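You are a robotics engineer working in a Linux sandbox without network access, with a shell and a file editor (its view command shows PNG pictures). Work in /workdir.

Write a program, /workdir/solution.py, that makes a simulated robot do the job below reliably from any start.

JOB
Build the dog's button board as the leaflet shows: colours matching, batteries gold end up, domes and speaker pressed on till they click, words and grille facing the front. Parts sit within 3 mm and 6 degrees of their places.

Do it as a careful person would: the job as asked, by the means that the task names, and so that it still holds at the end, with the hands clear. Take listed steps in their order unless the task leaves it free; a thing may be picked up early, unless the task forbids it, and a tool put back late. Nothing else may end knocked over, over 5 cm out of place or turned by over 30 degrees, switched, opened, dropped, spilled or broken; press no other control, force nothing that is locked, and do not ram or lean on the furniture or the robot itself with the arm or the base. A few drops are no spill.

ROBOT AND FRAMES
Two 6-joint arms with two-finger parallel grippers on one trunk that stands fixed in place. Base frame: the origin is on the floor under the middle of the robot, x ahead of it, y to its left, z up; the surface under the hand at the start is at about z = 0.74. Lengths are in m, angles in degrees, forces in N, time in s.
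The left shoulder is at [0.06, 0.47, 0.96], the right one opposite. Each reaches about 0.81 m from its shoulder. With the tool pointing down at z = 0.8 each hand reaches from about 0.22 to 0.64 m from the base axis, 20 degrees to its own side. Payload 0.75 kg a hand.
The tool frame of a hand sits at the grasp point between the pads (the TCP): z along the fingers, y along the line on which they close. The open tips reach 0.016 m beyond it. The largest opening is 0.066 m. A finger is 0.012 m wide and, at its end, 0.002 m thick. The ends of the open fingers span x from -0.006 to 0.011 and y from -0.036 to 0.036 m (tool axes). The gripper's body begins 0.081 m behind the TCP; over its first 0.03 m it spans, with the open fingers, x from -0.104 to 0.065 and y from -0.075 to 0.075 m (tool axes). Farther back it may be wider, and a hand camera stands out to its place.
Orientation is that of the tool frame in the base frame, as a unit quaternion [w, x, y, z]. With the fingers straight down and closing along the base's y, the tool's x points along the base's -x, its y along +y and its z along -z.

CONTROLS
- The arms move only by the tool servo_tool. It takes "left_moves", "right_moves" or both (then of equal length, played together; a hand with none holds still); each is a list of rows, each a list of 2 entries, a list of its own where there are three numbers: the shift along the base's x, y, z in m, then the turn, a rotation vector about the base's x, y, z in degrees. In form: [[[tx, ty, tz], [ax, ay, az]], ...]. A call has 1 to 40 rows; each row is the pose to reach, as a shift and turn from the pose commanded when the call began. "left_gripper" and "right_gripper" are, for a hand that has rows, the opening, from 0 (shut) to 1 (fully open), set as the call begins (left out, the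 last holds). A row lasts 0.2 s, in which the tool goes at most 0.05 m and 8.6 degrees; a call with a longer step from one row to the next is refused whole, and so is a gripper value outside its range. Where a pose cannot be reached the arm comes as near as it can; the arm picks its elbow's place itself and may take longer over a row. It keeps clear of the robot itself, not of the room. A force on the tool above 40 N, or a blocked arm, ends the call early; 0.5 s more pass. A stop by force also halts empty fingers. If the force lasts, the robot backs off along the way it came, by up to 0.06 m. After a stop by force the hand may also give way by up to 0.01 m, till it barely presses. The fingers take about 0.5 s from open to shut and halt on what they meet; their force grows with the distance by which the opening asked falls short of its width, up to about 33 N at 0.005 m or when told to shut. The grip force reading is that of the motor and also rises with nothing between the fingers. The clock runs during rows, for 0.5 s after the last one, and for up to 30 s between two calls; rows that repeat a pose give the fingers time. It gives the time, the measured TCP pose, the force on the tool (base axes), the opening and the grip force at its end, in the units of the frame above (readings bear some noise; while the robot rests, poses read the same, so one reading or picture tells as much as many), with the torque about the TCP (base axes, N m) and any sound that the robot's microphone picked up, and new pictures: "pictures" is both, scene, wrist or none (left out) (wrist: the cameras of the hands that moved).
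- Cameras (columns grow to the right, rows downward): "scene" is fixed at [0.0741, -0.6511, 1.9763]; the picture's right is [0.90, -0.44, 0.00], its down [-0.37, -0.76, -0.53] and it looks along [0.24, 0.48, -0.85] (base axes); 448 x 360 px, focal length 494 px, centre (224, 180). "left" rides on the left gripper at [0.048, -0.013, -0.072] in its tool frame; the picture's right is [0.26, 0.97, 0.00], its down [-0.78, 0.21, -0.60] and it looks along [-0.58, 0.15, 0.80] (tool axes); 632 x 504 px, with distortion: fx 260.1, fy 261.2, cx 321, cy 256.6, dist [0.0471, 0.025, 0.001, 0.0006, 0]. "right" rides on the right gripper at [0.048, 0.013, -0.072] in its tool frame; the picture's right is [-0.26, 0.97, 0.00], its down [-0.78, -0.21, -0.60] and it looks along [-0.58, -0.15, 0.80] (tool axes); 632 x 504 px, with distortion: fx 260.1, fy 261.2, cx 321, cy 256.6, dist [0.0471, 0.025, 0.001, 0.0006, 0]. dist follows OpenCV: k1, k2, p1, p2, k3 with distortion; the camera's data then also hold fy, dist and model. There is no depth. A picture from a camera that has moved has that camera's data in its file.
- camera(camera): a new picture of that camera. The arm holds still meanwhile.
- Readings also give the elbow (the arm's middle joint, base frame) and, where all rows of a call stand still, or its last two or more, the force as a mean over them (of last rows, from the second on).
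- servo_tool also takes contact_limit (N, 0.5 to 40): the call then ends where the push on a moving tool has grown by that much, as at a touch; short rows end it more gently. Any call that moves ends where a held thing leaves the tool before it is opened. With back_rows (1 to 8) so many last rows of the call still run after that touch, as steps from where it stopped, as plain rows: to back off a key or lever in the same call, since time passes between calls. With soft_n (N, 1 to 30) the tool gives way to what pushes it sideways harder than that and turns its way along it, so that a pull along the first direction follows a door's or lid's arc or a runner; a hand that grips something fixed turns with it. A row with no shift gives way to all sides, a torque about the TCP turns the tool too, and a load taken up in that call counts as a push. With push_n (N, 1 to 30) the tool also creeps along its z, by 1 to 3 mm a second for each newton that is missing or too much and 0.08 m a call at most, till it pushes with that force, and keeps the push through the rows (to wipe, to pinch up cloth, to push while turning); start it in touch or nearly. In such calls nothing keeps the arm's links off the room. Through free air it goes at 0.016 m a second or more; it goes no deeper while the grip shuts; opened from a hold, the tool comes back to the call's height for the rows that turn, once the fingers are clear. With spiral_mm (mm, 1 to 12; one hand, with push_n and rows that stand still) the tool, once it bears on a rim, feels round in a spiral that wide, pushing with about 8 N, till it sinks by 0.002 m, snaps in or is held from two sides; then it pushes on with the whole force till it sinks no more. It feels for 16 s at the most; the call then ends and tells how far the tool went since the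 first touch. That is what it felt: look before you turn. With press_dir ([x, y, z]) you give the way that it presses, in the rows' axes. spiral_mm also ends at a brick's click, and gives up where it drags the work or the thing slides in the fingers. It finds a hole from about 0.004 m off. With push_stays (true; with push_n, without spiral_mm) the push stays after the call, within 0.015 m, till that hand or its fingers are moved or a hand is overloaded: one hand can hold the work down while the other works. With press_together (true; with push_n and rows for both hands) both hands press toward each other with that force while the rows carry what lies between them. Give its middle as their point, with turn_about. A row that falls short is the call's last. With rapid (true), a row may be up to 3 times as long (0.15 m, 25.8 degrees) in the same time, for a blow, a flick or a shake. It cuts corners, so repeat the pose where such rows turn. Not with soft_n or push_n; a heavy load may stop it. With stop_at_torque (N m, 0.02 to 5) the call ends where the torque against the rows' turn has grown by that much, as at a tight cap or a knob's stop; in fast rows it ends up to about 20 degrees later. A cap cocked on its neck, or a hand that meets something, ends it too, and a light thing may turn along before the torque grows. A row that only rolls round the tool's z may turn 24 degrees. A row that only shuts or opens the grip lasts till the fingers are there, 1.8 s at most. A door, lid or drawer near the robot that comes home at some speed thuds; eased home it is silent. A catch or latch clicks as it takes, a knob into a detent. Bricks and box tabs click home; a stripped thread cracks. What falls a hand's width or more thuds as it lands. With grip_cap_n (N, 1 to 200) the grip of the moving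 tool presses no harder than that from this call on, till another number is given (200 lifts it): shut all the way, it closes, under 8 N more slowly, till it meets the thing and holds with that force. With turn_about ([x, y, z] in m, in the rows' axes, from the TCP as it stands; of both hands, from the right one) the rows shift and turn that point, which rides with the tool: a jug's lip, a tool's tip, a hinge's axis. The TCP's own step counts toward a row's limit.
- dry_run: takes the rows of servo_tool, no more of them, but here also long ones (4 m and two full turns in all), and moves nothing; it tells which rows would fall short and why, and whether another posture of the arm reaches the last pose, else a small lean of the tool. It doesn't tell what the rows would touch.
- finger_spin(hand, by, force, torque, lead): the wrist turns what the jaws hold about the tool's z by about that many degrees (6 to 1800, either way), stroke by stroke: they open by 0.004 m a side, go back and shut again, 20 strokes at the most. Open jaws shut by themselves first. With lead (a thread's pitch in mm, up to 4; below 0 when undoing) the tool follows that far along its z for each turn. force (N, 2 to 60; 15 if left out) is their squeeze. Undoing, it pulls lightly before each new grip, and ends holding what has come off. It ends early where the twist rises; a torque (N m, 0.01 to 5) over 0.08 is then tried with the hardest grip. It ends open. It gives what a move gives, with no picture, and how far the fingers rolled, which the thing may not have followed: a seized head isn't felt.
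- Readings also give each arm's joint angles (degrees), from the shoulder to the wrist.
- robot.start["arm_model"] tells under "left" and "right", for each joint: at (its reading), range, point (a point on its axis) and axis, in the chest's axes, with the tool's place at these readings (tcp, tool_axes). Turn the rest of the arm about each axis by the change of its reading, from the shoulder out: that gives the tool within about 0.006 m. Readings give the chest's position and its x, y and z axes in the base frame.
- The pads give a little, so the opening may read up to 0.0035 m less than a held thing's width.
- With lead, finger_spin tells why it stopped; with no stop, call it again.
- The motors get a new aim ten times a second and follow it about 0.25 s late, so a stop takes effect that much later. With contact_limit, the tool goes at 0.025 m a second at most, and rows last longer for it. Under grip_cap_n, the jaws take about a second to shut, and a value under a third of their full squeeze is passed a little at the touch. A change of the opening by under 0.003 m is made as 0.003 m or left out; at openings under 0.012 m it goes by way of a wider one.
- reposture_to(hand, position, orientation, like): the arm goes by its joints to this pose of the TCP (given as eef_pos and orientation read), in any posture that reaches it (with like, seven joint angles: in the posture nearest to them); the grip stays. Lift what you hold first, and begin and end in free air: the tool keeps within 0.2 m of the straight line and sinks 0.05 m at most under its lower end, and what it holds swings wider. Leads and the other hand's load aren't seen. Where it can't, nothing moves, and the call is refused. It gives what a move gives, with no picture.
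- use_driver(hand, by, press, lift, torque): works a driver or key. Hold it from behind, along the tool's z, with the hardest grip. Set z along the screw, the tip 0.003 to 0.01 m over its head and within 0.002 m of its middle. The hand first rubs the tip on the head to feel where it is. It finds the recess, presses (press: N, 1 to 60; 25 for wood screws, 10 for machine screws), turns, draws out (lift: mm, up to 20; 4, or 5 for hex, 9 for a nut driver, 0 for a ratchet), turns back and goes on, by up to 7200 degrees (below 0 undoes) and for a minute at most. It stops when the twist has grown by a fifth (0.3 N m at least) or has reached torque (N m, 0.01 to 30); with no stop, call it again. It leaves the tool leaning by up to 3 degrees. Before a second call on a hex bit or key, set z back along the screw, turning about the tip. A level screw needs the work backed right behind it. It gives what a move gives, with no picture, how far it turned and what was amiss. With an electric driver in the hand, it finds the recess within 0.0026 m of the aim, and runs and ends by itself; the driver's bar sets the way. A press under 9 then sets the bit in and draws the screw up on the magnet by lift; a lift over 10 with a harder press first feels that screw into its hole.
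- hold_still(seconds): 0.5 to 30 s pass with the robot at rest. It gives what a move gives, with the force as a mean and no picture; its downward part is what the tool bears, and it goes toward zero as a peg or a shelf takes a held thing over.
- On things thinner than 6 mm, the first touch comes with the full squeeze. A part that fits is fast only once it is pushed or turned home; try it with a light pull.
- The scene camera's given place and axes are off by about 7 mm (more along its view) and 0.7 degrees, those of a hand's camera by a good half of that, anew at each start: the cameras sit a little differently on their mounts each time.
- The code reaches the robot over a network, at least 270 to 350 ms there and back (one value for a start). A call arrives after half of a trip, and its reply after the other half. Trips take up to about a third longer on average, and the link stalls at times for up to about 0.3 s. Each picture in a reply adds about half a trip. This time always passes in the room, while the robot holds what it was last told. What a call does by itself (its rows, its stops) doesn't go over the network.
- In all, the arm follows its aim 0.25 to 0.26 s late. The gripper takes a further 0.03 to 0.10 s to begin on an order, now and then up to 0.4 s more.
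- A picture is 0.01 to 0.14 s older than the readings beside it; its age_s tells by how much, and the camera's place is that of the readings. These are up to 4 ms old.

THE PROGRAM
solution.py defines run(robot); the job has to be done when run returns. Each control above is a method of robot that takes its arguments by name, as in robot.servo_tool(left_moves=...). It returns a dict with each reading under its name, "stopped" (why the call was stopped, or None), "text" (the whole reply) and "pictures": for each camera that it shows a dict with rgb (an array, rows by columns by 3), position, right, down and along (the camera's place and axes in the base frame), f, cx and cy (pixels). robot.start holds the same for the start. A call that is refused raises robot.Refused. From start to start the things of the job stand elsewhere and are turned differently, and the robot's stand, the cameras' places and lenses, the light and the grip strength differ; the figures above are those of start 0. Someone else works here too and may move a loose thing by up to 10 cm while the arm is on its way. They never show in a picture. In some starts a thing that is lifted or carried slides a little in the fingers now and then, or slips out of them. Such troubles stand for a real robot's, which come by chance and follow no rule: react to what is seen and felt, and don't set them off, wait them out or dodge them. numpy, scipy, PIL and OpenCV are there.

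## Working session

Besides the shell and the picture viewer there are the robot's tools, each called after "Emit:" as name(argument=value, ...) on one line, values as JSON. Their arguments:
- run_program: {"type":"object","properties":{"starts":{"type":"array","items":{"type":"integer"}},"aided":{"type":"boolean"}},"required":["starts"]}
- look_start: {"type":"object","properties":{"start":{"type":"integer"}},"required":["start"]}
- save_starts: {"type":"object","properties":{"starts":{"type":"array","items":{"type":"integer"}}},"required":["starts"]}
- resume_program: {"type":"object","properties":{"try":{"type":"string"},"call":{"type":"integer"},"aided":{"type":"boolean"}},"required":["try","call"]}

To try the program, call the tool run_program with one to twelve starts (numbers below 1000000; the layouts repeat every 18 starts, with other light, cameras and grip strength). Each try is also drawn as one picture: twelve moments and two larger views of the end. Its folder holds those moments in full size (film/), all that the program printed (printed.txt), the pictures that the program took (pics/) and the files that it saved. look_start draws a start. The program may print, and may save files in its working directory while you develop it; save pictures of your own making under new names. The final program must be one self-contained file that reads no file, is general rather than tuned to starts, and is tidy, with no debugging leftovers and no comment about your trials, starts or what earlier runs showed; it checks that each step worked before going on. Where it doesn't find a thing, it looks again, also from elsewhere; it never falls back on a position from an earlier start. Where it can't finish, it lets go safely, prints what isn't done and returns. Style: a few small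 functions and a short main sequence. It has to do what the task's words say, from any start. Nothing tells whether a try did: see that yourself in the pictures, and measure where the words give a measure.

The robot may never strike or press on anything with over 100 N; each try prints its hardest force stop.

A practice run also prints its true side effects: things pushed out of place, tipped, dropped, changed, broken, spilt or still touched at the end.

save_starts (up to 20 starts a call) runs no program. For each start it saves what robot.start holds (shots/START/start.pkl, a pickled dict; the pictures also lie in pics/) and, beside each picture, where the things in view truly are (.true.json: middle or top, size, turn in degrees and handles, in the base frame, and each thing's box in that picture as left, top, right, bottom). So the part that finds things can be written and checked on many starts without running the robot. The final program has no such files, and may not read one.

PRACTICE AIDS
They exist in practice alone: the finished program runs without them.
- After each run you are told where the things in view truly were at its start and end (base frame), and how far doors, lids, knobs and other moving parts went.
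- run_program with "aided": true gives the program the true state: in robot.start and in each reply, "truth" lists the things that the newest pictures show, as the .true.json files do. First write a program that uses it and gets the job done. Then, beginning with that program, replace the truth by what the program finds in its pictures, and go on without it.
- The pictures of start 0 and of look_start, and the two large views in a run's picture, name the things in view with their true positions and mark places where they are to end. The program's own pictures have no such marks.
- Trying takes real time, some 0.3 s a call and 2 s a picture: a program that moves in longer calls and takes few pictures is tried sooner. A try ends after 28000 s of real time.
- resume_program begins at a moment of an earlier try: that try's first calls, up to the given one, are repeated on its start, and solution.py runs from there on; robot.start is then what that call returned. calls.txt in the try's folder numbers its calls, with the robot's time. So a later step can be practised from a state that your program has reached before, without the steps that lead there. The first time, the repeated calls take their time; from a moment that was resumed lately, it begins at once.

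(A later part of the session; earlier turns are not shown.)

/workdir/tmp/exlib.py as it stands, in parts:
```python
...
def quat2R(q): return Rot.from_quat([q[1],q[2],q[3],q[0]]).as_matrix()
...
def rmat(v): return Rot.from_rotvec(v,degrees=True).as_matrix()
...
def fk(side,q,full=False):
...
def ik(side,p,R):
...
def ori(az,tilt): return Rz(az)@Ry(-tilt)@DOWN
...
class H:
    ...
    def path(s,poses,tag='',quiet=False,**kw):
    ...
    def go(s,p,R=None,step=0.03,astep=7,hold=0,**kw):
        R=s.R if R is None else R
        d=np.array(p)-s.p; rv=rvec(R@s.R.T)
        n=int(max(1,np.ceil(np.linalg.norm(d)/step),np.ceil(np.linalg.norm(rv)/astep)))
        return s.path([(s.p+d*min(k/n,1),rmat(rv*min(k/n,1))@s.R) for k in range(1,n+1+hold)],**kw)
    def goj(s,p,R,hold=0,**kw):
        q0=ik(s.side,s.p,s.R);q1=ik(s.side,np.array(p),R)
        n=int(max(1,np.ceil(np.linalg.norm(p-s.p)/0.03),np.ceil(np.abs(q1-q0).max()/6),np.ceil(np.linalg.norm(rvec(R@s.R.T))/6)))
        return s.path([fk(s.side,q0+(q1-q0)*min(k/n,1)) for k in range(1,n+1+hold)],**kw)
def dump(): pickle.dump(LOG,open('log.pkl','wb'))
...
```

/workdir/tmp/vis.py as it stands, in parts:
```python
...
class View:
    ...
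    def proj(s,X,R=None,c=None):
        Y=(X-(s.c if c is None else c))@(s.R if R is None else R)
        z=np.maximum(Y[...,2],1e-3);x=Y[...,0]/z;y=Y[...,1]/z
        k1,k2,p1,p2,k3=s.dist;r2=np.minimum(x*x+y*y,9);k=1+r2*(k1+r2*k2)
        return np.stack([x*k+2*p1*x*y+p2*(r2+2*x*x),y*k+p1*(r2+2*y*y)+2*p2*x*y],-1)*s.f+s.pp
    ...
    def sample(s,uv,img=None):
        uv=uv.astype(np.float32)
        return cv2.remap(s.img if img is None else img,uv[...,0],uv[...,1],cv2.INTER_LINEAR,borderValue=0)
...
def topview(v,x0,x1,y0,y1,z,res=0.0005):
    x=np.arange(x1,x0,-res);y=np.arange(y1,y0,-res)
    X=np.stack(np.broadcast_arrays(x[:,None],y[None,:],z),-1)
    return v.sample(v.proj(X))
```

```bash
cd /workdir
cat >> tmp/exlib.py <<'E'
import sys
_f=open('dbg.txt','w')
def print(*a): _f.write(' '.join(str(x) for x in a)+'\n');_f.flush()
def settle(a,p,R,n=2,**kw):
    for k in range(n):
        o=a.last;m=np.array(o[a.side+'_eef_pos']);Rm=quat2R(o[a.side+'_orientation'])
        a.go(a.p+p-m,R@Rm.T@a.R,hold=1,**kw)
E
cat tmp/exlib.py > solution.py; cat >> solution.py <<'E'
def run(robot):
    T={t['name']:np.array(t['centre']) for t in robot.start['truth']}
    L=H(robot,'left');R=H(robot,'right')
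    L.goj(np.array([0.33,0.12,0.97]),ori(-85,52))
    P=np.array([0.35,-0.1,0.9])
    for az in (0,45,90,135,180-5,-90):
        R.goj(P,ori(az,0),hold=1)
        L.go(L.p,pictures='wrist',tag='hand')
    R.goj(P,ori(0,0),hold=1,grip=0);L.go(L.p,hold=3,pictures='wrist',tag='hand')
    R.goj(P,ori(90,0),hold=1,grip=0);L.go(L.p,hold=3,pictures='wrist',tag='hand')
    R.goj(P,ori(0,0),hold=1,grip=1)
    # dome
    d=T['blue dome'];Ro=ori(10,0)
    R.goj(d+[0,0,0.06],Ro,hold=1,pictures='wrist',tag='dome')
    R.go(d+[0,0,0.025],Ro,hold=1);settle(R,d+[0,0,0.025],Ro,1,pictures='wrist',tag='dome')
    R.go(R.p-[0,0,0.016],hold=1,pictures='wrist',tag='dome')
    p0=R.p.copy();R0=R.R.copy()
    R.go(R.p,grip=0,hold=4,pictures='wrist',tag='dome')
    R.go(R.p+[0,0,0.1],hold=1,pictures='wrist',tag='dome')
    for pp,rr in (([0.35,-0.02,0.98],ori(90,0)),([0.35,-0.02,0.99],ori(90,50)),([0.35,0.03,1.01],ori(90,80))):
        R.goj(np.array(pp),rr,hold=1);L.go(L.p,pictures='wrist',tag='under')
    R.goj(p0+[0,0,0.08],R0);R.go(p0+[0,0,0.003],hold=1);R.go(R.p,grip=1,hold=3);R.go(p0+[0,0,0.1])
    R.goj(np.array([0.33,-0.12,0.97]),ori(85,52))
    d=T['yellow button base'];Ro=ori(-30,0)
    L.goj(d+[0,0,0.12],Ro,hold=1)
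    L.go(d+[0,0,0.035],Ro,hold=1);settle(L,d+[0,0,0.025],Ro,1,pictures='wrist',tag='base')
    L.go(L.p-[0,0,0.016],hold=1,pictures='wrist',tag='base')
    p0=L.p.copy();R0=L.R.copy()
    L.go(L.p,grip=0,hold=4,pictures='wrist',tag='base')
    L.go(L.p+[0,0,0.1],hold=1,pictures='wrist',tag='base')
    for pp,rr in (([0.35,0.02,0.98],ori(-90,0)),([0.35,0.02,0.99],ori(-90,50)),([0.35,-0.03,1.01],ori(-90,80))):
        L.goj(np.array(pp),rr,hold=1);R.go(R.p,pictures='wrist',tag='under')
    L.goj(p0+[0,0,0.08],R0);L.go(p0+[0,0,0.003],hold=1);L.go(L.p,grip=1,hold=3);L.go(p0+[0,0,0.1])
    dump()
E
```

```text
(no output)
```

Emit:
run_program(starts=[0], aided=true)

```text
start 0: the program crashed; ended at 25 s after 12 calls; force stops 0; side effects: none; picture: runs/004_start0/film.png
truly, at the start (base frame, m): button board middle [0.52, -0.01, 0.749], turned -90.0 degrees; red button base middle [0.528, 0.161, 0.75], turned -83.0 degrees; short battery middle [0.423, 0.262, 0.753], turned 5.0 degrees; yellow button base middle [0.413, 0.175, 0.75], turned -7.0 degrees; short battery middle [0.322, 0.044, 0.753], turned -102.0 degrees; blue button base middle [0.66, 0.317, 0.75], turned -119.0 degrees; short battery middle [0.464, 0.242, 0.753], turned -163.0 degrees; green button base middle [0.536, 0.253, 0.75], turned -150.0 degrees; short battery middle [0.342, 0.262, 0.753], turned -103.0 degrees; orange button base middle [0.384, 0.379, 0.75], turned 113.0 degrees; short battery middle [0.47, 0.168, 0.753], turned -21.0 degrees; purple button base middle [0.561, 0.341, 0.75], turned -2.0 degrees; short battery middle [0.365, -0.192, 0.753], turned 132.0 degrees; red dome middle [0.428, -0.309, 0.751], turned -78.0 degrees; yellow dome middle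 [0.632, -0.312, 0.751], turned -115.0 degrees; blue dome middle [0.428, -0.189, 0.751], turned -79.0 degrees
truly, at the end (base frame, m): button board middle [0.52, -0.01, 0.749], turned -90.0 degrees; red button base middle [0.528, 0.161, 0.75], turned -83.0 degrees; yellow button base middle [0.413, 0.175, 0.75], turned -7.0 degrees; short battery middle [0.322, 0.044, 0.753], turned -102.0 degrees; blue button base middle [0.66, 0.317, 0.75], turned -119.0 degrees; short battery middle [0.464, 0.242, 0.753], turned -163.0 degrees; green button base middle [0.536, 0.253, 0.75], turned -150.0 degrees; short battery middle [0.342, 0.262, 0.753], turned -103.0 degrees; orange button base middle [0.384, 0.379, 0.75], turned 113.0 degrees; purple button base middle [0.561, 0.341, 0.75], turned -2.0 degrees; short battery middle [0.365, -0.192, 0.753], turned 132.0 degrees; red dome middle [0.428, -0.309, 0.751], turned -78.0 degrees; yellow dome middle [0.632, -0.312, 0.751], turned -115.0 degrees; blue dome middle [0.428, -0.189, 0.751], turned -79.0 degrees; green dome middle [0.526, -0.316, 0.751], turned -67.0 degrees; orange dome middle [0.513, -0.197, 0.751], turned -105.0 degrees
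Traceback (most recent call last):
  File "solution.py", line 91, in run
    R.goj(P,ori(az,0),hold=1)
    ~~~~~^^^^^^^^^^^^^^^^^^^^
  File "solution.py", line 68, in goj
    return s.path([fk(s.side,q0+(q1-q0)*min(k/n,1)) for k in range(1,n+1+hold)],**kw)
           ~~~~~~^^^^^^^^^^^^^^^^^^^^^^^^^^^^^^^^^^^^^^^^^^^^^^^^^^^^^^^^^^^^^^^^^^^^
  File "solution.py", line 53, in path
    o=s.r.servo_tool(**{s.side+'_moves':rows},**kw)
Refused: the rows must be a list of 1 to 40 entries
```

```bash
cd /workdir; sed -i 's/for az in (0,45,90,135,180-5,-90):/for az in (-90,0,45,90,135,175,90,0):/' solution.py
```

```text
(no output)
```

Emit:
run_program(starts=[0], aided=true)

```text
start 0: the program ran to its end; ended at 132 s after 55 calls; force stops 0; side effects: none; picture: runs/005_start0/film.png
truly, at the start (base frame, m): button board middle [0.52, -0.01, 0.749], turned -90.0 degrees; red button base middle [0.528, 0.161, 0.75], turned -83.0 degrees; short battery middle [0.423, 0.262, 0.753], turned 5.0 degrees; yellow button base middle [0.413, 0.175, 0.75], turned -7.0 degrees; short battery middle [0.322, 0.044, 0.753], turned -102.0 degrees; blue button base middle [0.66, 0.317, 0.75], turned -119.0 degrees; short battery middle [0.464, 0.242, 0.753], turned -163.0 degrees; green button base middle [0.536, 0.253, 0.75], turned -150.0 degrees; short battery middle [0.342, 0.262, 0.753], turned -103.0 degrees; orange button base middle [0.384, 0.379, 0.75], turned 113.0 degrees; short battery middle [0.47, 0.168, 0.753], turned -21.0 degrees; purple button base middle [0.561, 0.341, 0.75], turned -2.0 degrees; short battery middle [0.365, -0.192, 0.753], turned 132.0 degrees; red dome middle [0.428, -0.309, 0.751], turned -78.0 degrees; yellow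 dome middle [0.632, -0.312, 0.751], turned -115.0 degrees; blue dome middle [0.428, -0.189, 0.751], turned -79.0 degrees
truly, at the end (base frame, m): button board middle [0.52, -0.01, 0.749], turned -90.0 degrees; red button base middle [0.528, 0.161, 0.75], turned -83.0 degrees; short battery middle [0.423, 0.262, 0.753], turned 5.0 degrees; yellow button base middle [0.417, 0.172, 0.75], turned -8.0 degrees; short battery middle [0.322, 0.044, 0.753], turned -102.0 degrees; blue button base middle [0.66, 0.317, 0.75], turned -119.0 degrees; short battery middle [0.464, 0.242, 0.753], turned -163.0 degrees; green button base middle [0.536, 0.253, 0.75], turned -150.0 degrees; short battery middle [0.342, 0.262, 0.753], turned -103.0 degrees; orange button base middle [0.384, 0.379, 0.75], turned 113.0 degrees; short battery middle [0.47, 0.168, 0.753], turned -21.0 degrees; purple button base middle [0.561, 0.341, 0.75], turned -2.0 degrees; red dome middle [0.428, -0.309, 0.751], turned -78.0 degrees; yellow dome middle [0.632, -0.312, 0.751], turned -115.0 degrees; blue dome middle [0.431, -0.192, 0.751], turned -78.0 degrees; green dome middle [0.526, -0.316, 0.751], turned -67.0 degrees
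```

```bash
cd /workdir; cat runs/005_start0/dbg.txt | cut -c1-200 | tail -42; python3 - <<'E'
import pickle,cv2,numpy as np
L=pickle.load(open('runs/005_start0/log.pkl','rb'))
def sheet(tags,out,cols=4,s=0.78):
    ims=[o['pictures'][o['side']]['rgb'][:,:,::-1] for o in L if o['tag'] in tags and o['pictures']]
    while len(ims)%cols: ims.append(ims[0]*0)
    cv2.imwrite(out,cv2.resize(np.vstack([np.hstack(ims[i:i+cols]) for i in range(0,len(ims),cols)]),None,fx=s,fy=s,interpolation=cv2.INTER_AREA))
sheet(['hand'],'tmp/a.png');sheet(['dome','under','base'],'tmp/b.png')
E
```

```text
 right t 35.6 cmd [ 350. -100.  900.] err [-1.5 -1.1 -0.9] [-0.41  1.7   0.32] F [2.7, 4.1, 1.8] open 0.0659 0.1 None []
hand left t 36.6 cmd [330. 120. 970.] err [-1.   1.6 -2.9] [ 0.59  2.09 -0.78] F [2.4, -1.8, -1.5] open 0.0659 0.1 None []
 right t 40.7 cmd [ 350. -100.  900.] err [-0.5 -3.  -8.2] [-0.57  0.46  0.23] F [3.3, 3.9, -0.7] open 0.0659 0.1 None []
hand left t 41.8 cmd [330. 120. 970.] err [-1.   1.6 -2.4] [ 0.38  2.08 -0.77] F [1.9, -0.8, -1.0] open 0.0659 0.0 None []
 right t 43.5 cmd [ 350. -100.  900.] err [-1.  -2.9 -8.1] [-0.57  0.46  0.23] F [4.9, 5.6, 0.6] open 0.0 25.5 None []
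hand left t 45.1 cmd [330. 120. 970.] err [-1.   1.7 -2.2] [ 0.38  2.08 -0.77] F [0.6, -0.1, -1.2] open 0.0659 0.1 None []
 right t 49.2 cmd [ 350. -100.  900.] err [-3.1 -3.8 -3.8] [-0.65  1.78 -0.32] F [-4.4, -5.4, -2.5] open 0.0 25.5 None []
hand left t 50.8 cmd [330. 120. 970.] err [-0.8  1.7 -1.7] [ 0.38  1.93 -0.7 ] F [1.5, -1.5, -1.2] open 0.0659 0.0 None []
 right t 55.0 cmd [ 350. -100.  900.] err [-0.2 -2.2 -6.1] [-0.34  0.46  0.  ] F [0.9, 0.2, -2.1] open 0.0659 0.0 None []
dome right t 57.0 cmd [ 428. -189.  811.] err [-2.5 -0.2  6.8] [ 0.71 -0.28  0.1 ] F [1.5, 1.2, 2.8] open 0.0659 0.1 None []
 right t 58.6 cmd [ 428. -189.  776.] err [-2.5 -0.1  6.7] [ 0.71 -0.28  0.1 ] F [1.0, 1.4, 2.3] open 0.0659 0.0 None []
dome right t 59.8 cmd [ 430.5 -188.9  769.3] err [-7.  -3.9  2.9] [0.54 0.39 0.31] F [-7.1, -4.3, 2.4] open 0.0659 0.0 None []
dome right t 61.2 cmd [ 430.5 -188.9  753.3] err [-6.4 -4.   3.4] [0.54 0.39 0.31] F [-5.8, -4.7, 3.3] open 0.0659 0.0 None []
dome right t 63.4 cmd [ 430.5 -188.9  753.3] err [-5.5 -3.4  3.6] [0.55 0.28 0.08] F [-6.6, -3.8, 2.1] open 0.0518 32.8 None []
dome right t 65.3 cmd [ 430.5 -188.9  853.3] err [ -7.6  -4.9 -17.1] [-0.75  2.01  0.07] F [-1.2, -0.8, -5.1] open 0.0518 32.6 None []
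 right t 69.3 cmd [350. -20. 980.] err [-0.7 -3.2 -0.6] [-0.08  1.21 -0.4 ] F [-7.4, -12.3, -4.8] open 0.0518 33.2 None []
under left t 70.3 cmd [330. 120. 970.] err [-0.9  1.7 -0.5] [ 0.31  1.86 -0.67] F [0.6, -0.2, -0.4] open 0.0659 0.0 None []
 right t 73.5 cmd [350. -20. 990.] err [ -1.    0.9 -15.9] [-1.4   2.25  1.32] F [6.7, 7.8, -1.4] open 0.0518 33.1 None []
under left t 74.5 cmd [330. 120. 970.] err [-1.   1.7 -0.3] [ 0.24  1.86 -0.85] F [0.2, -0.8, 0.0] open 0.0659 0.0 None []
 right t 77.7 cmd [ 350.   30. 1010.] err [ 2.  -1.4  4.2] [ 0.19 -0.13  0.53] F [0.8, 0.8, 3.4] open 0.0518 32.8 None []
under left t 78.7 cmd [330. 120. 970.] err [-1.   1.7 -0.2] [ 0.24  1.86 -0.85] F [0.6, -0.9, -0.7] open 0.0659 0.1 None []
 right t 85.0 cmd [ 430.5 -188.9  833.3] err [-4.8 -2.1  1.7] [ 0.81 -0.04  0.42] F [-7.5, -5.0, 1.0] open 0.0518 33.0 None []
 right t 86.6 cmd [ 430.5 -188.9  756.3] err [-1.  -0.1  5.5] [ 0.85 -0.5   0.08] F [1.1, 1.0, 1.6] open 0.0518 33.0 None []
 right t 88.3 cmd [ 430.5 -188.9  756.3] err [-1.9 -1.   4. ] [ 0.71 -0.17  0.08] F [-3.3, -1.7, 1.9] open 0.0659 0.1 None []
 right t 90.0 cmd [ 430.5 -188.9  853.3] err [ -7.4  -6.  -17.2] [-0.85  1.88 -0.04] F [-1.4, -1.0, -4.6] open 0.0659 0.0 None []
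 right t 95.1 cmd [ 330. -120.  970.] err [-0.2  1.3 -7. ] [-0.6   1.95  1.07] F [6.8, 5.7, -2.2] open 0.0659 0.0 None []
 left t 99.9 cmd [413. 175. 870.] err [-3.4  3.7  4.6] [-0.8   0.57 -0.02] F [-5.6, 5.7, -0.4] open 0.0659 0.1 None []
 left t 101.5 cmd [413. 175. 785.] err [-1.7  2.6  9. ] [-0.92  0.13  0.2 ] F [1.5, -0.8, 2.9] open 0.0659 0.0 None []
base left t 102.7 cmd [414.7 172.4 766. ] err [-5.2  5.9  5.8] [-0.68  1.01 -0.06] F [-4.6, 5.3, 1.8] open 0.0659 0.1 None []
base left t 104.1 cmd [414.7 172.4 750. ] err [-5.1  4.3  6.8] [-0.82  0.93 -0.06] F [-5.6, 4.8, 6.3] open 0.0659 0.1 None []
base left t 106.4 cmd [414.7 172.4 750. ] err [-5.5  2.9  6.8] [-0.85  0.82 -0.06] F [-6.0, 4.4, 4.3] open 0.0522 32.7 None []
base left t 108.4 cmd [414.7 172.4 850. ] err [ -6.9   6.1 -12.9] [ 0.52  2.35 -0.05] F [-0.9, 0.2, -3.7] open 0.0522 32.6 None []
 left t 111.5 cmd [350.  20. 980.] err [-0.1  3.1  1.6] [0.08 1.38 0.4 ] F [-7.2, 10.9, -4.3] open 0.0522 33.0 None []
under right t 112.5 cmd [ 330. -120.  970.] err [-0.9 -0.5 -6.2] [-0.6   1.87  0.85] F [2.9, 4.0, -2.2] open 0.0659 0.1 None []
 left t 115.7 cmd [350.  20. 990.] err [ -1.4   0.1 -11.9] [ 1.29  2.36 -1.28] F [5.7, -5.7, -0.6] open 0.0522 33.0 None []
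under right t 116.7 cmd [ 330. -120.  970.] err [-1.2 -0.4 -5.9] [-0.68  1.8   0.81] F [2.5, 1.4, -1.5] open 0.0659 0.2 None []
 left t 119.8 cmd [ 350.  -30. 1010.] err [1.  1.  3.9] [ 0.04  0.49 -1.05] F [0.0, -0.1, 2.0] open 0.0522 32.6 None []
under right t 120.8 cmd [ 330. -120.  970.] err [-0.8 -0.9 -5.2] [-0.53  1.79  0.82] F [3.2, 1.0, -1.5] open 0.0659 0.1 None []
 left t 126.6 cmd [414.7 172.4 830. ] err [-5.3  2.   2. ] [-1.02  0.63 -0.39] F [-5.7, 4.8, 0.9] open 0.0522 32.9 None []
 left t 128.2 cmd [414.7 172.4 753. ] err [-2.3  0.2  5.3] [-1.11  0.3  -0.06] F [0.5, -2.5, 2.9] open 0.0522 33.2 None []
 left t 130.0 cmd [414.7 172.4 753. ] err [-2.5  0.5  4.9] [-1.08  0.41 -0.06] F [-0.2, -0.8, 2.4] open 0.0659 0.0 None []
 left t 131.6 cmd [414.7 172.4 850. ] err [ -6.7   4.3 -13.3] [ 0.35  2.16 -0.05] F [-0.6, 0.9, -3.4] open 0.0659 0.1 None []
```

View /workdir/tmp/a.png

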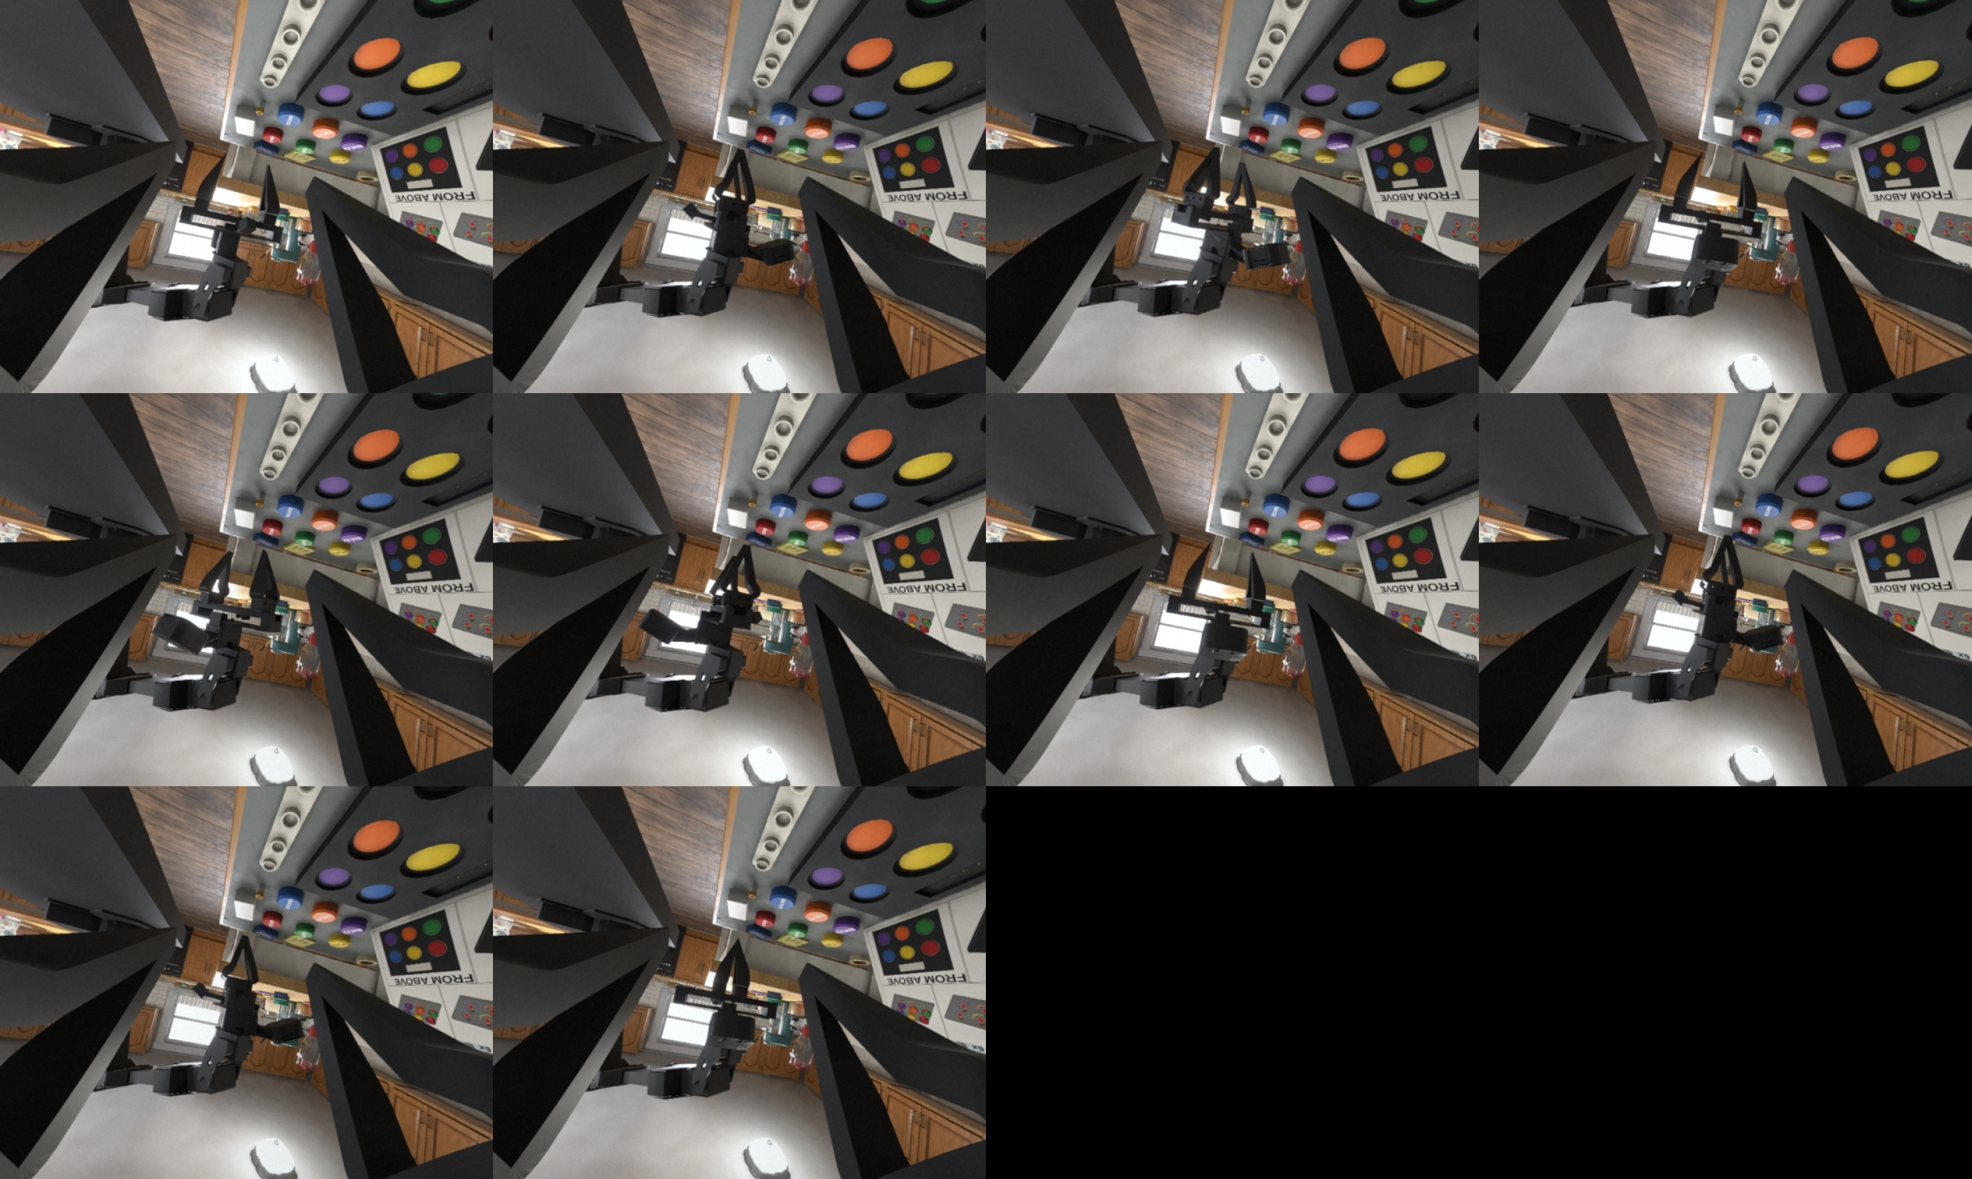

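View /workdir/tmp/b.png

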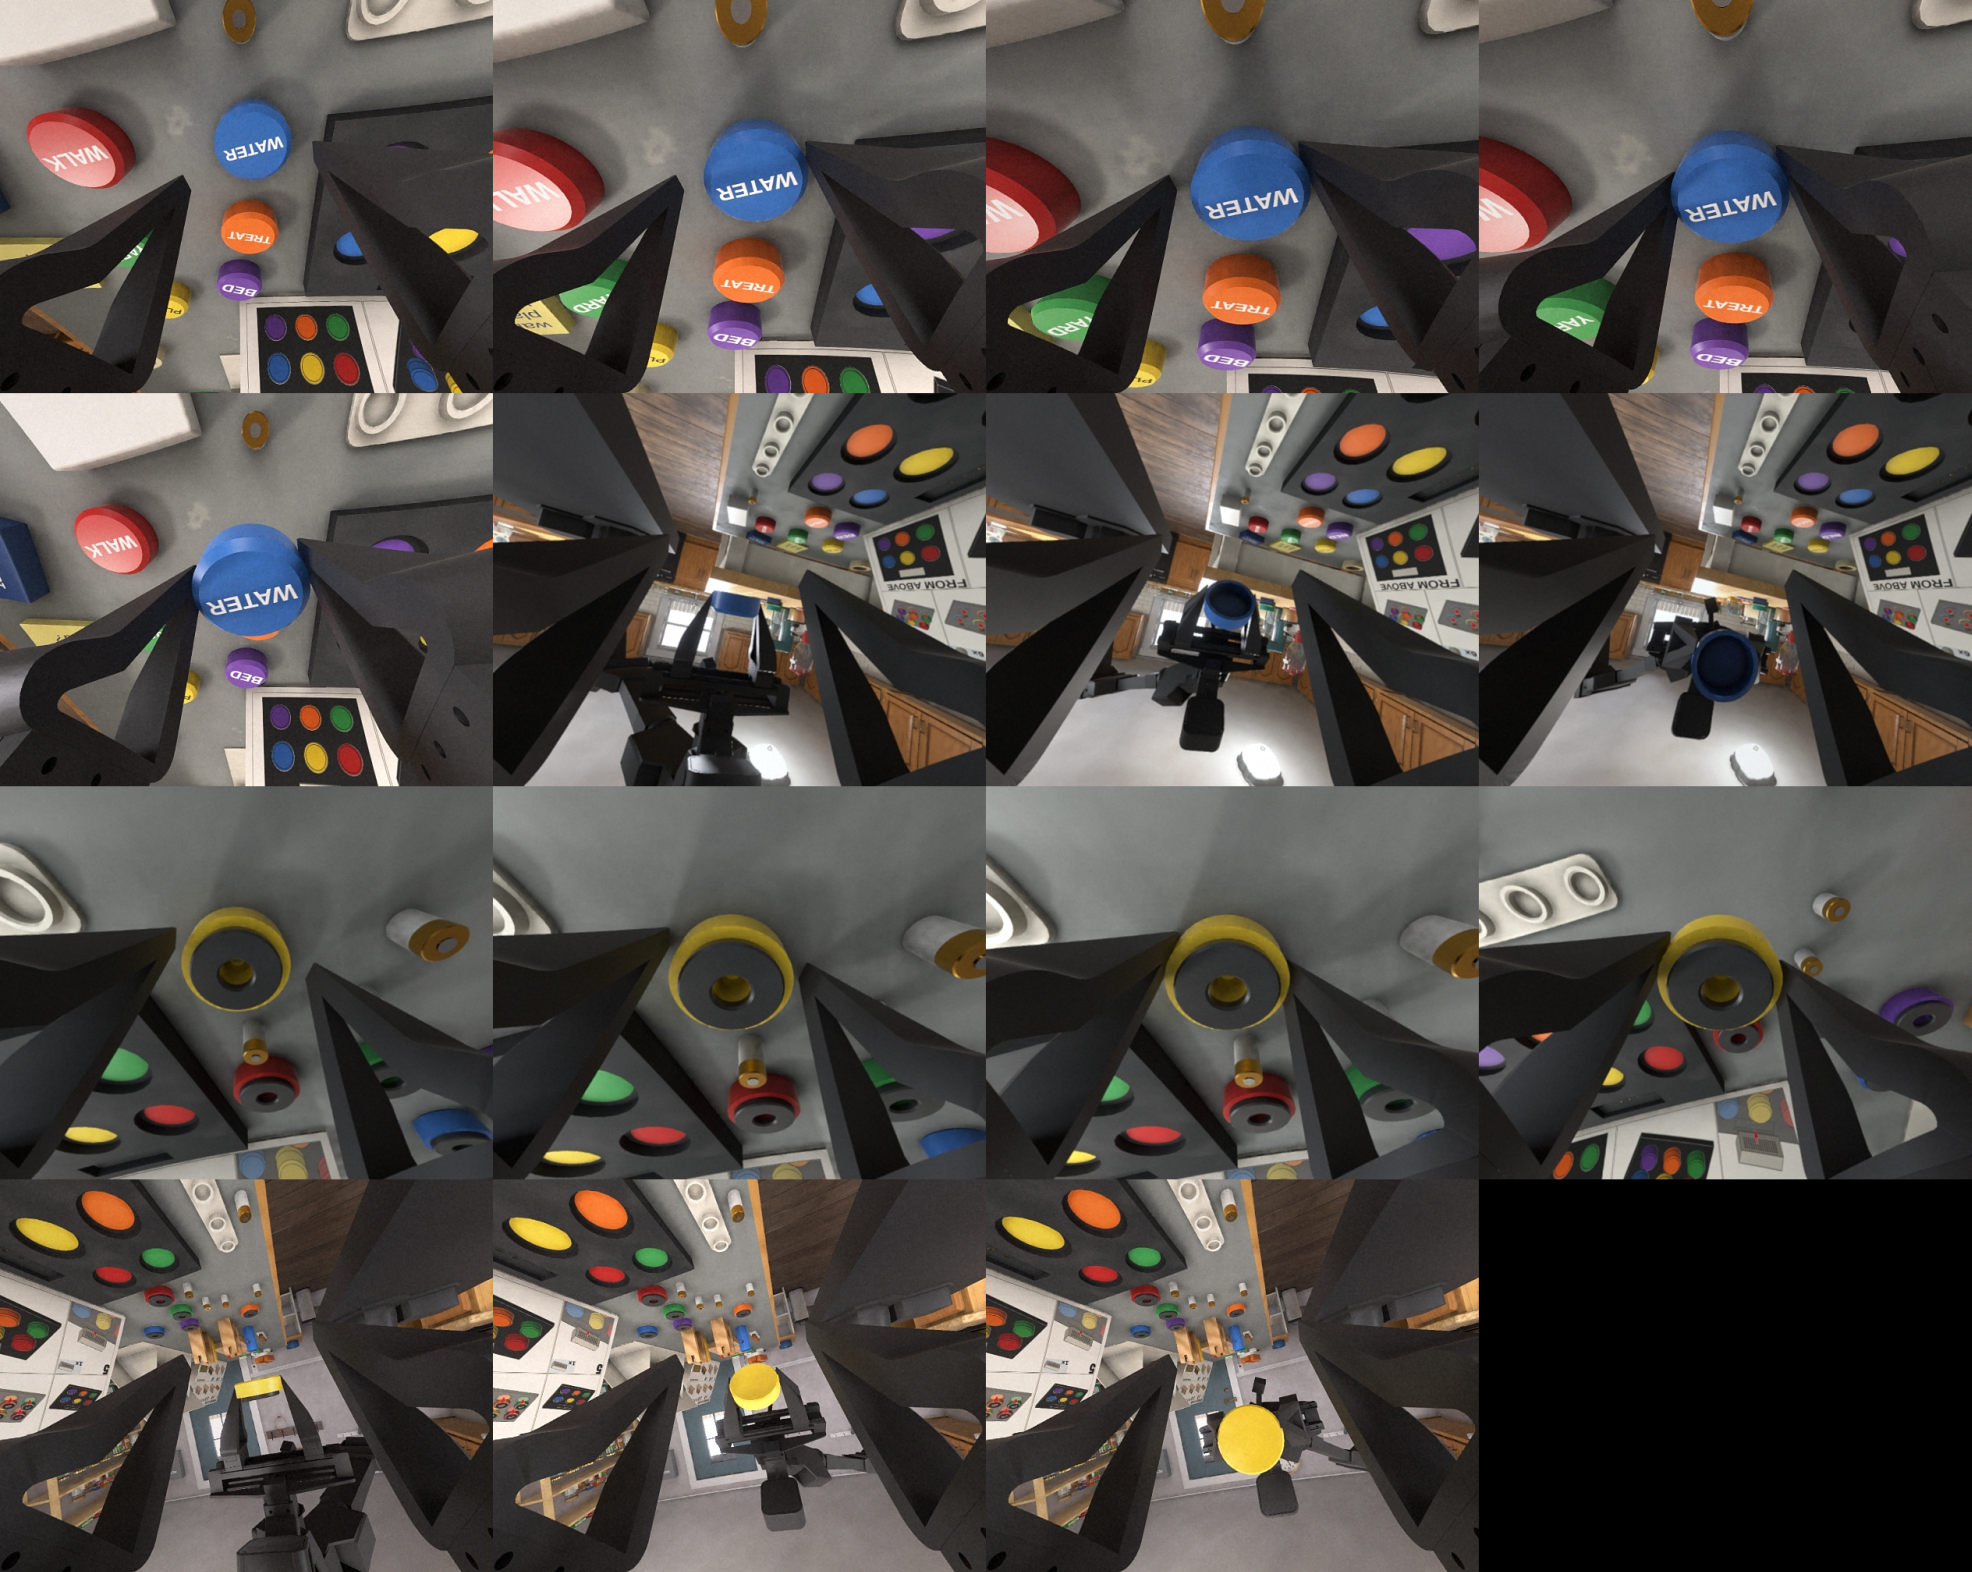

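```bash
cd /workdir; cat > tmp/an7.py <<'E'
import sys;sys.path.insert(0,'tmp')
from vis import *
import pickle
CAM={'left':(np.array([48.3,-12.75,-73.93])/1000,rmat([-31.11,-23.96,72.45])),'right':(np.array([48.35,12.75,-71.48])/1000,rmat([-25.65,-33.39,100.81]))}
OFF={'left':([-0.23,0.34,-0.28,1.21,1.26,0.47],[-0.31,2.53,1.52,-0.24,0.36,-0.01]),'right':([-0.31,0.05,-0.17,0.44,1.48,-1.24],[1.95,1.21,-5.58,-0.1,-0.15,-0.04])}
def tool(o,s): return fk(s,ik(s,np.array(o[s+'_eef_pos']),quat2R(o[s+'_orientation']))+OFF[s][0])
def view(o):
    s=o['side'];v=View(o['pictures'][s]);Rr=v.R0@CAM[s][1].T;pr=v.c0-Rr@CAM[s][0]
    p,R=fk(s,ik(s,pr,Rr)+OFF[s][0]);x=np.array(OFF[s][1])
    v.c=p+R@(CAM[s][0]+x[:3]/1000);v.R=R@rmat(x[3:])@CAM[s][1];v.tool=(p,R);return v
if __name__=='__main__':
  L=pickle.load(open('runs/005_start0/log.pkl','rb'))
  l=[o for o in L if o['tag']=='hand'];u=[o for o in L if o['tag']=='under']
  ims=[]
  for o,ax in ((l[8],0),(l[5],0),(l[6],1),(u[0],1)):
    v=view(o);p,R=tool(o,'right')
    a=np.arange(-0.12,0.1,0.0005);z=np.arange(-0.24,0.04,0.0005)
    X=p+a[None,:,None]*R[:,ax]+z[:,None,None]*R[:,2]
    im=(255*(v.sample(v.proj(X))/255)**0.55).astype(np.uint8)[:,:,::-1].copy()
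    for k in range(0,len(a),40): cv2.line(im,(k,0),(k,999),(0,255,0) if k==240 else (0,120,0),1)
    for k in range(0,len(z),40): cv2.line(im,(0,k),(999,k),(0,255,0) if k==480 else (0,120,0),1)
    ims.append(im)
  cv2.imwrite('tmp/a.png',cv2.resize(np.hstack(ims),None,fx=1.12,fy=1.12))
  cv2.imwrite('tmp/b.png',np.hstack([cv2.resize((255*(o['pictures'][o['side']]['rgb'][200:420,210:400,::-1]/255)**0.5).astype(np.uint8),None,fx=2.6,fy=2.6,interpolation=cv2.INTER_CUBIC) for o in (u[0],u[1],u[2],u[4])]))
E
python3 tmp/an7.py
```

```text
(no output)
```

View /workdir/tmp/a.png

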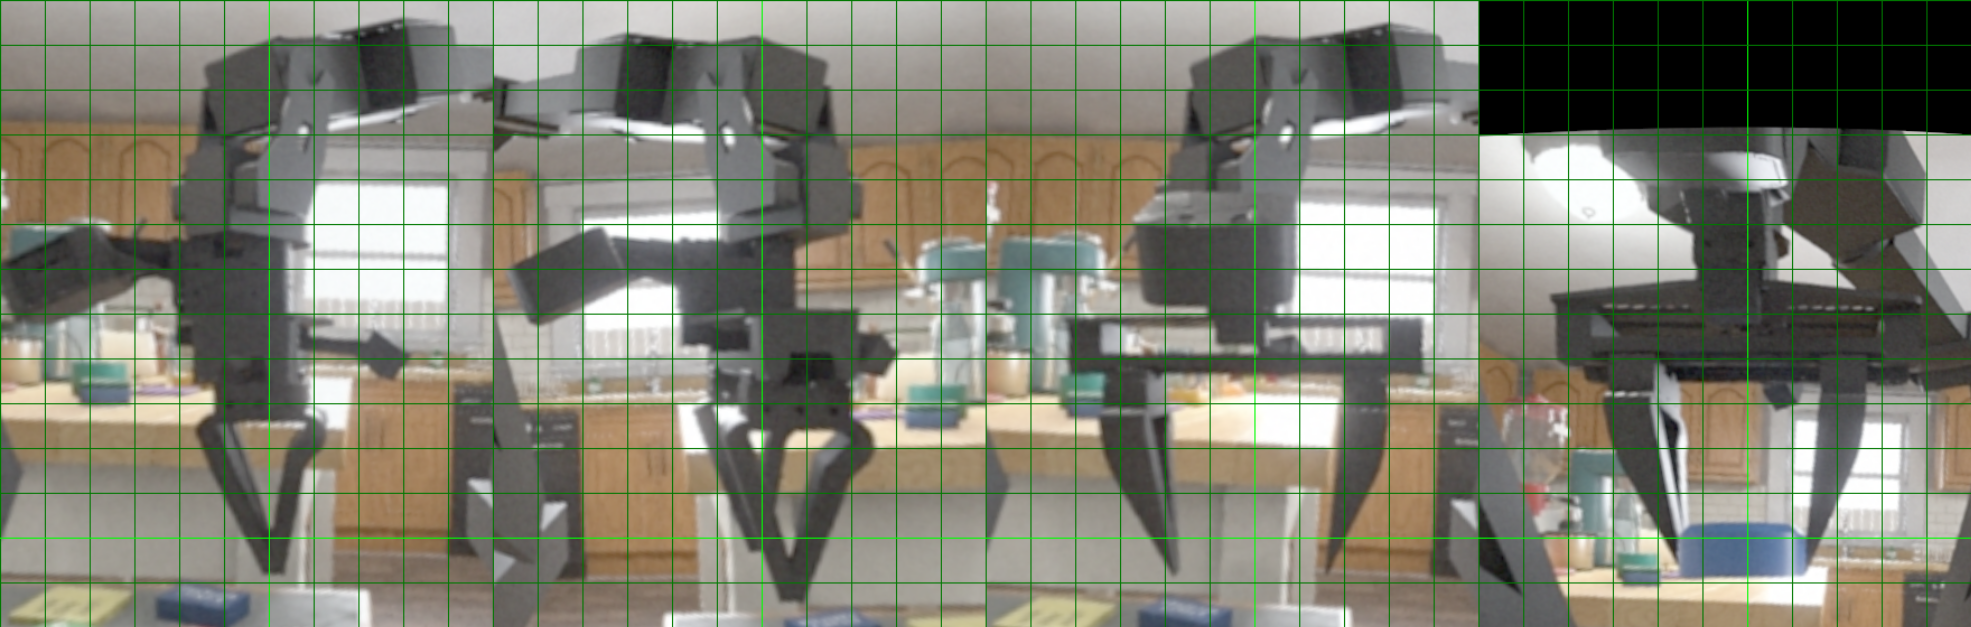

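View /workdir/tmp/b.png

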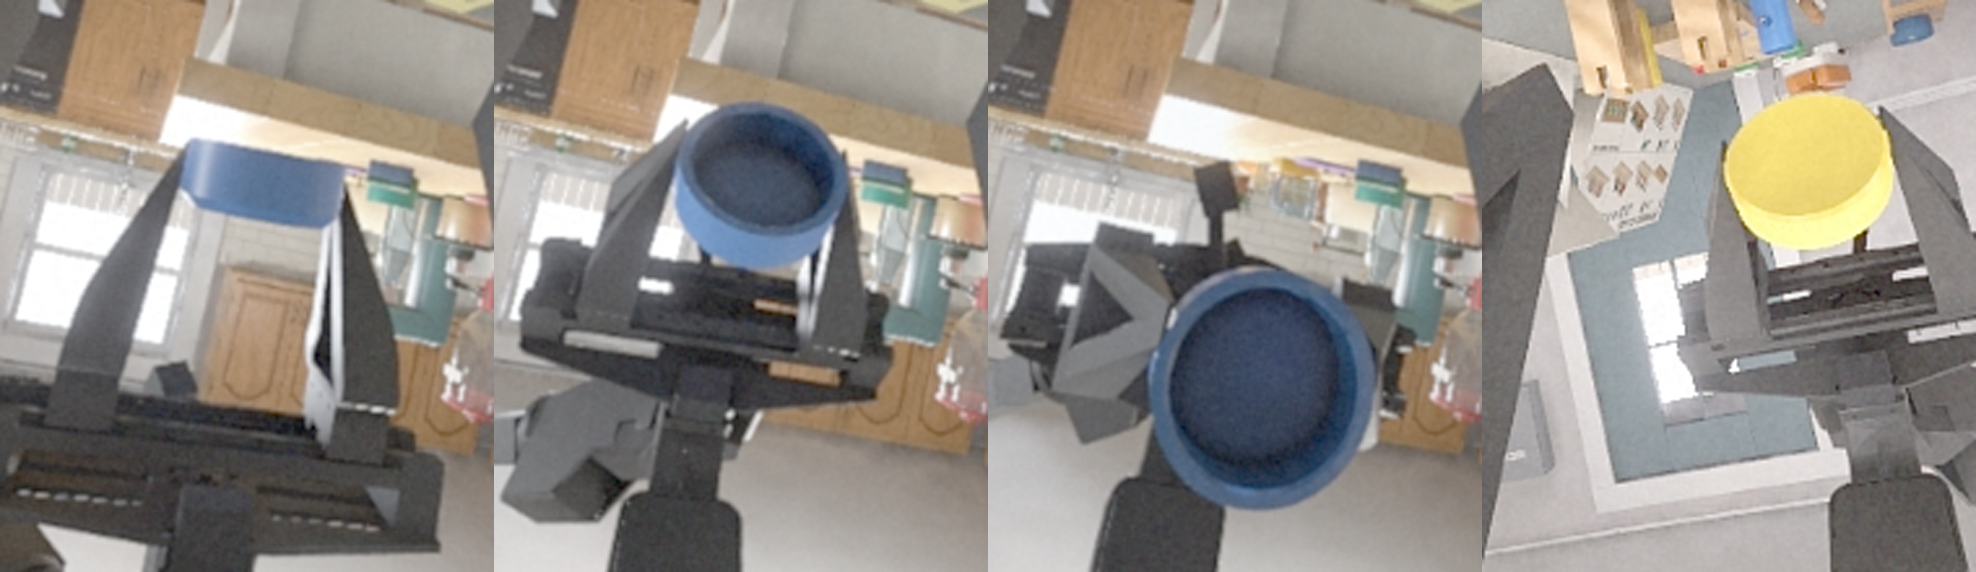

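```bash
cd /workdir
cat > tmp/an8.py <<'E'
import sys;sys.path.insert(0,'tmp')
from vis import *
import pickle
np.set_printoptions(precision=2,suppress=True,linewidth=200)
VS=pickle.load(open('tmp/vs2.pkl','rb'))
vs=[v for v in VS[0] if v.res<0.2 and len(v.D[0])>120]
b=np.array(vs[0].b)
# leaflet plane by photo-consistency
def plane(x0,lean,res=0.002):
    s=np.arange(0.3,-0.02,-res);y=np.arange(0.22,-0.22,-res)
    return np.stack(np.broadcast_arrays(b[0]+x0+s[:,None]*np.sin(np.radians(lean)),b[1]+y[None,:],0.74+s[:,None]*np.cos(np.radians(lean))),-1)
def stack(X): 
    S=np.array([v.sample(v.proj(X)) for v in vs]);S[S.max(-1)<1]=np.nan;return S
best=[]
for x0 in np.arange(0.100,0.125,0.003):
    for lean in range(20,50,2):
        S=stack(plane(x0,lean,0.004)).mean(-1);m=np.nanpercentile(S,75,axis=0)
        best.append((np.nanmean(np.abs(np.diff(m,axis=0))[20:70,15:-15]),x0,lean))
print(sorted(best)[-4:]);_,x0,lean=max(best)
cv2.imwrite('tmp/a.png',np.nan_to_num(np.nanpercentile(stack(plane(x0,lean,0.0005)),72,axis=0))[:,:,::-1].astype(np.uint8))
ims=[]
for z in(0.74,0.785):
    ims.append(np.median([topview(v,0.26,0.8,-0.4,0.7,z,0.001) for v in vs if v.c[2]>0.95],0))
cv2.imwrite('tmp/b.png',np.vstack(ims)[:,:,::-1].astype(np.uint8))
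E
python3 tmp/an8.py 2>&1 | grep -v -i warn
```

```text
[(np.float32(15.854281), np.float64(0.11200000000000002), 34), (np.float32(16.172451), np.float64(0.11500000000000002), 32), (np.float32(16.314537), np.float64(0.12400000000000003), 30), (np.float32(16.441507), np.float64(0.11800000000000002), 32)]
```

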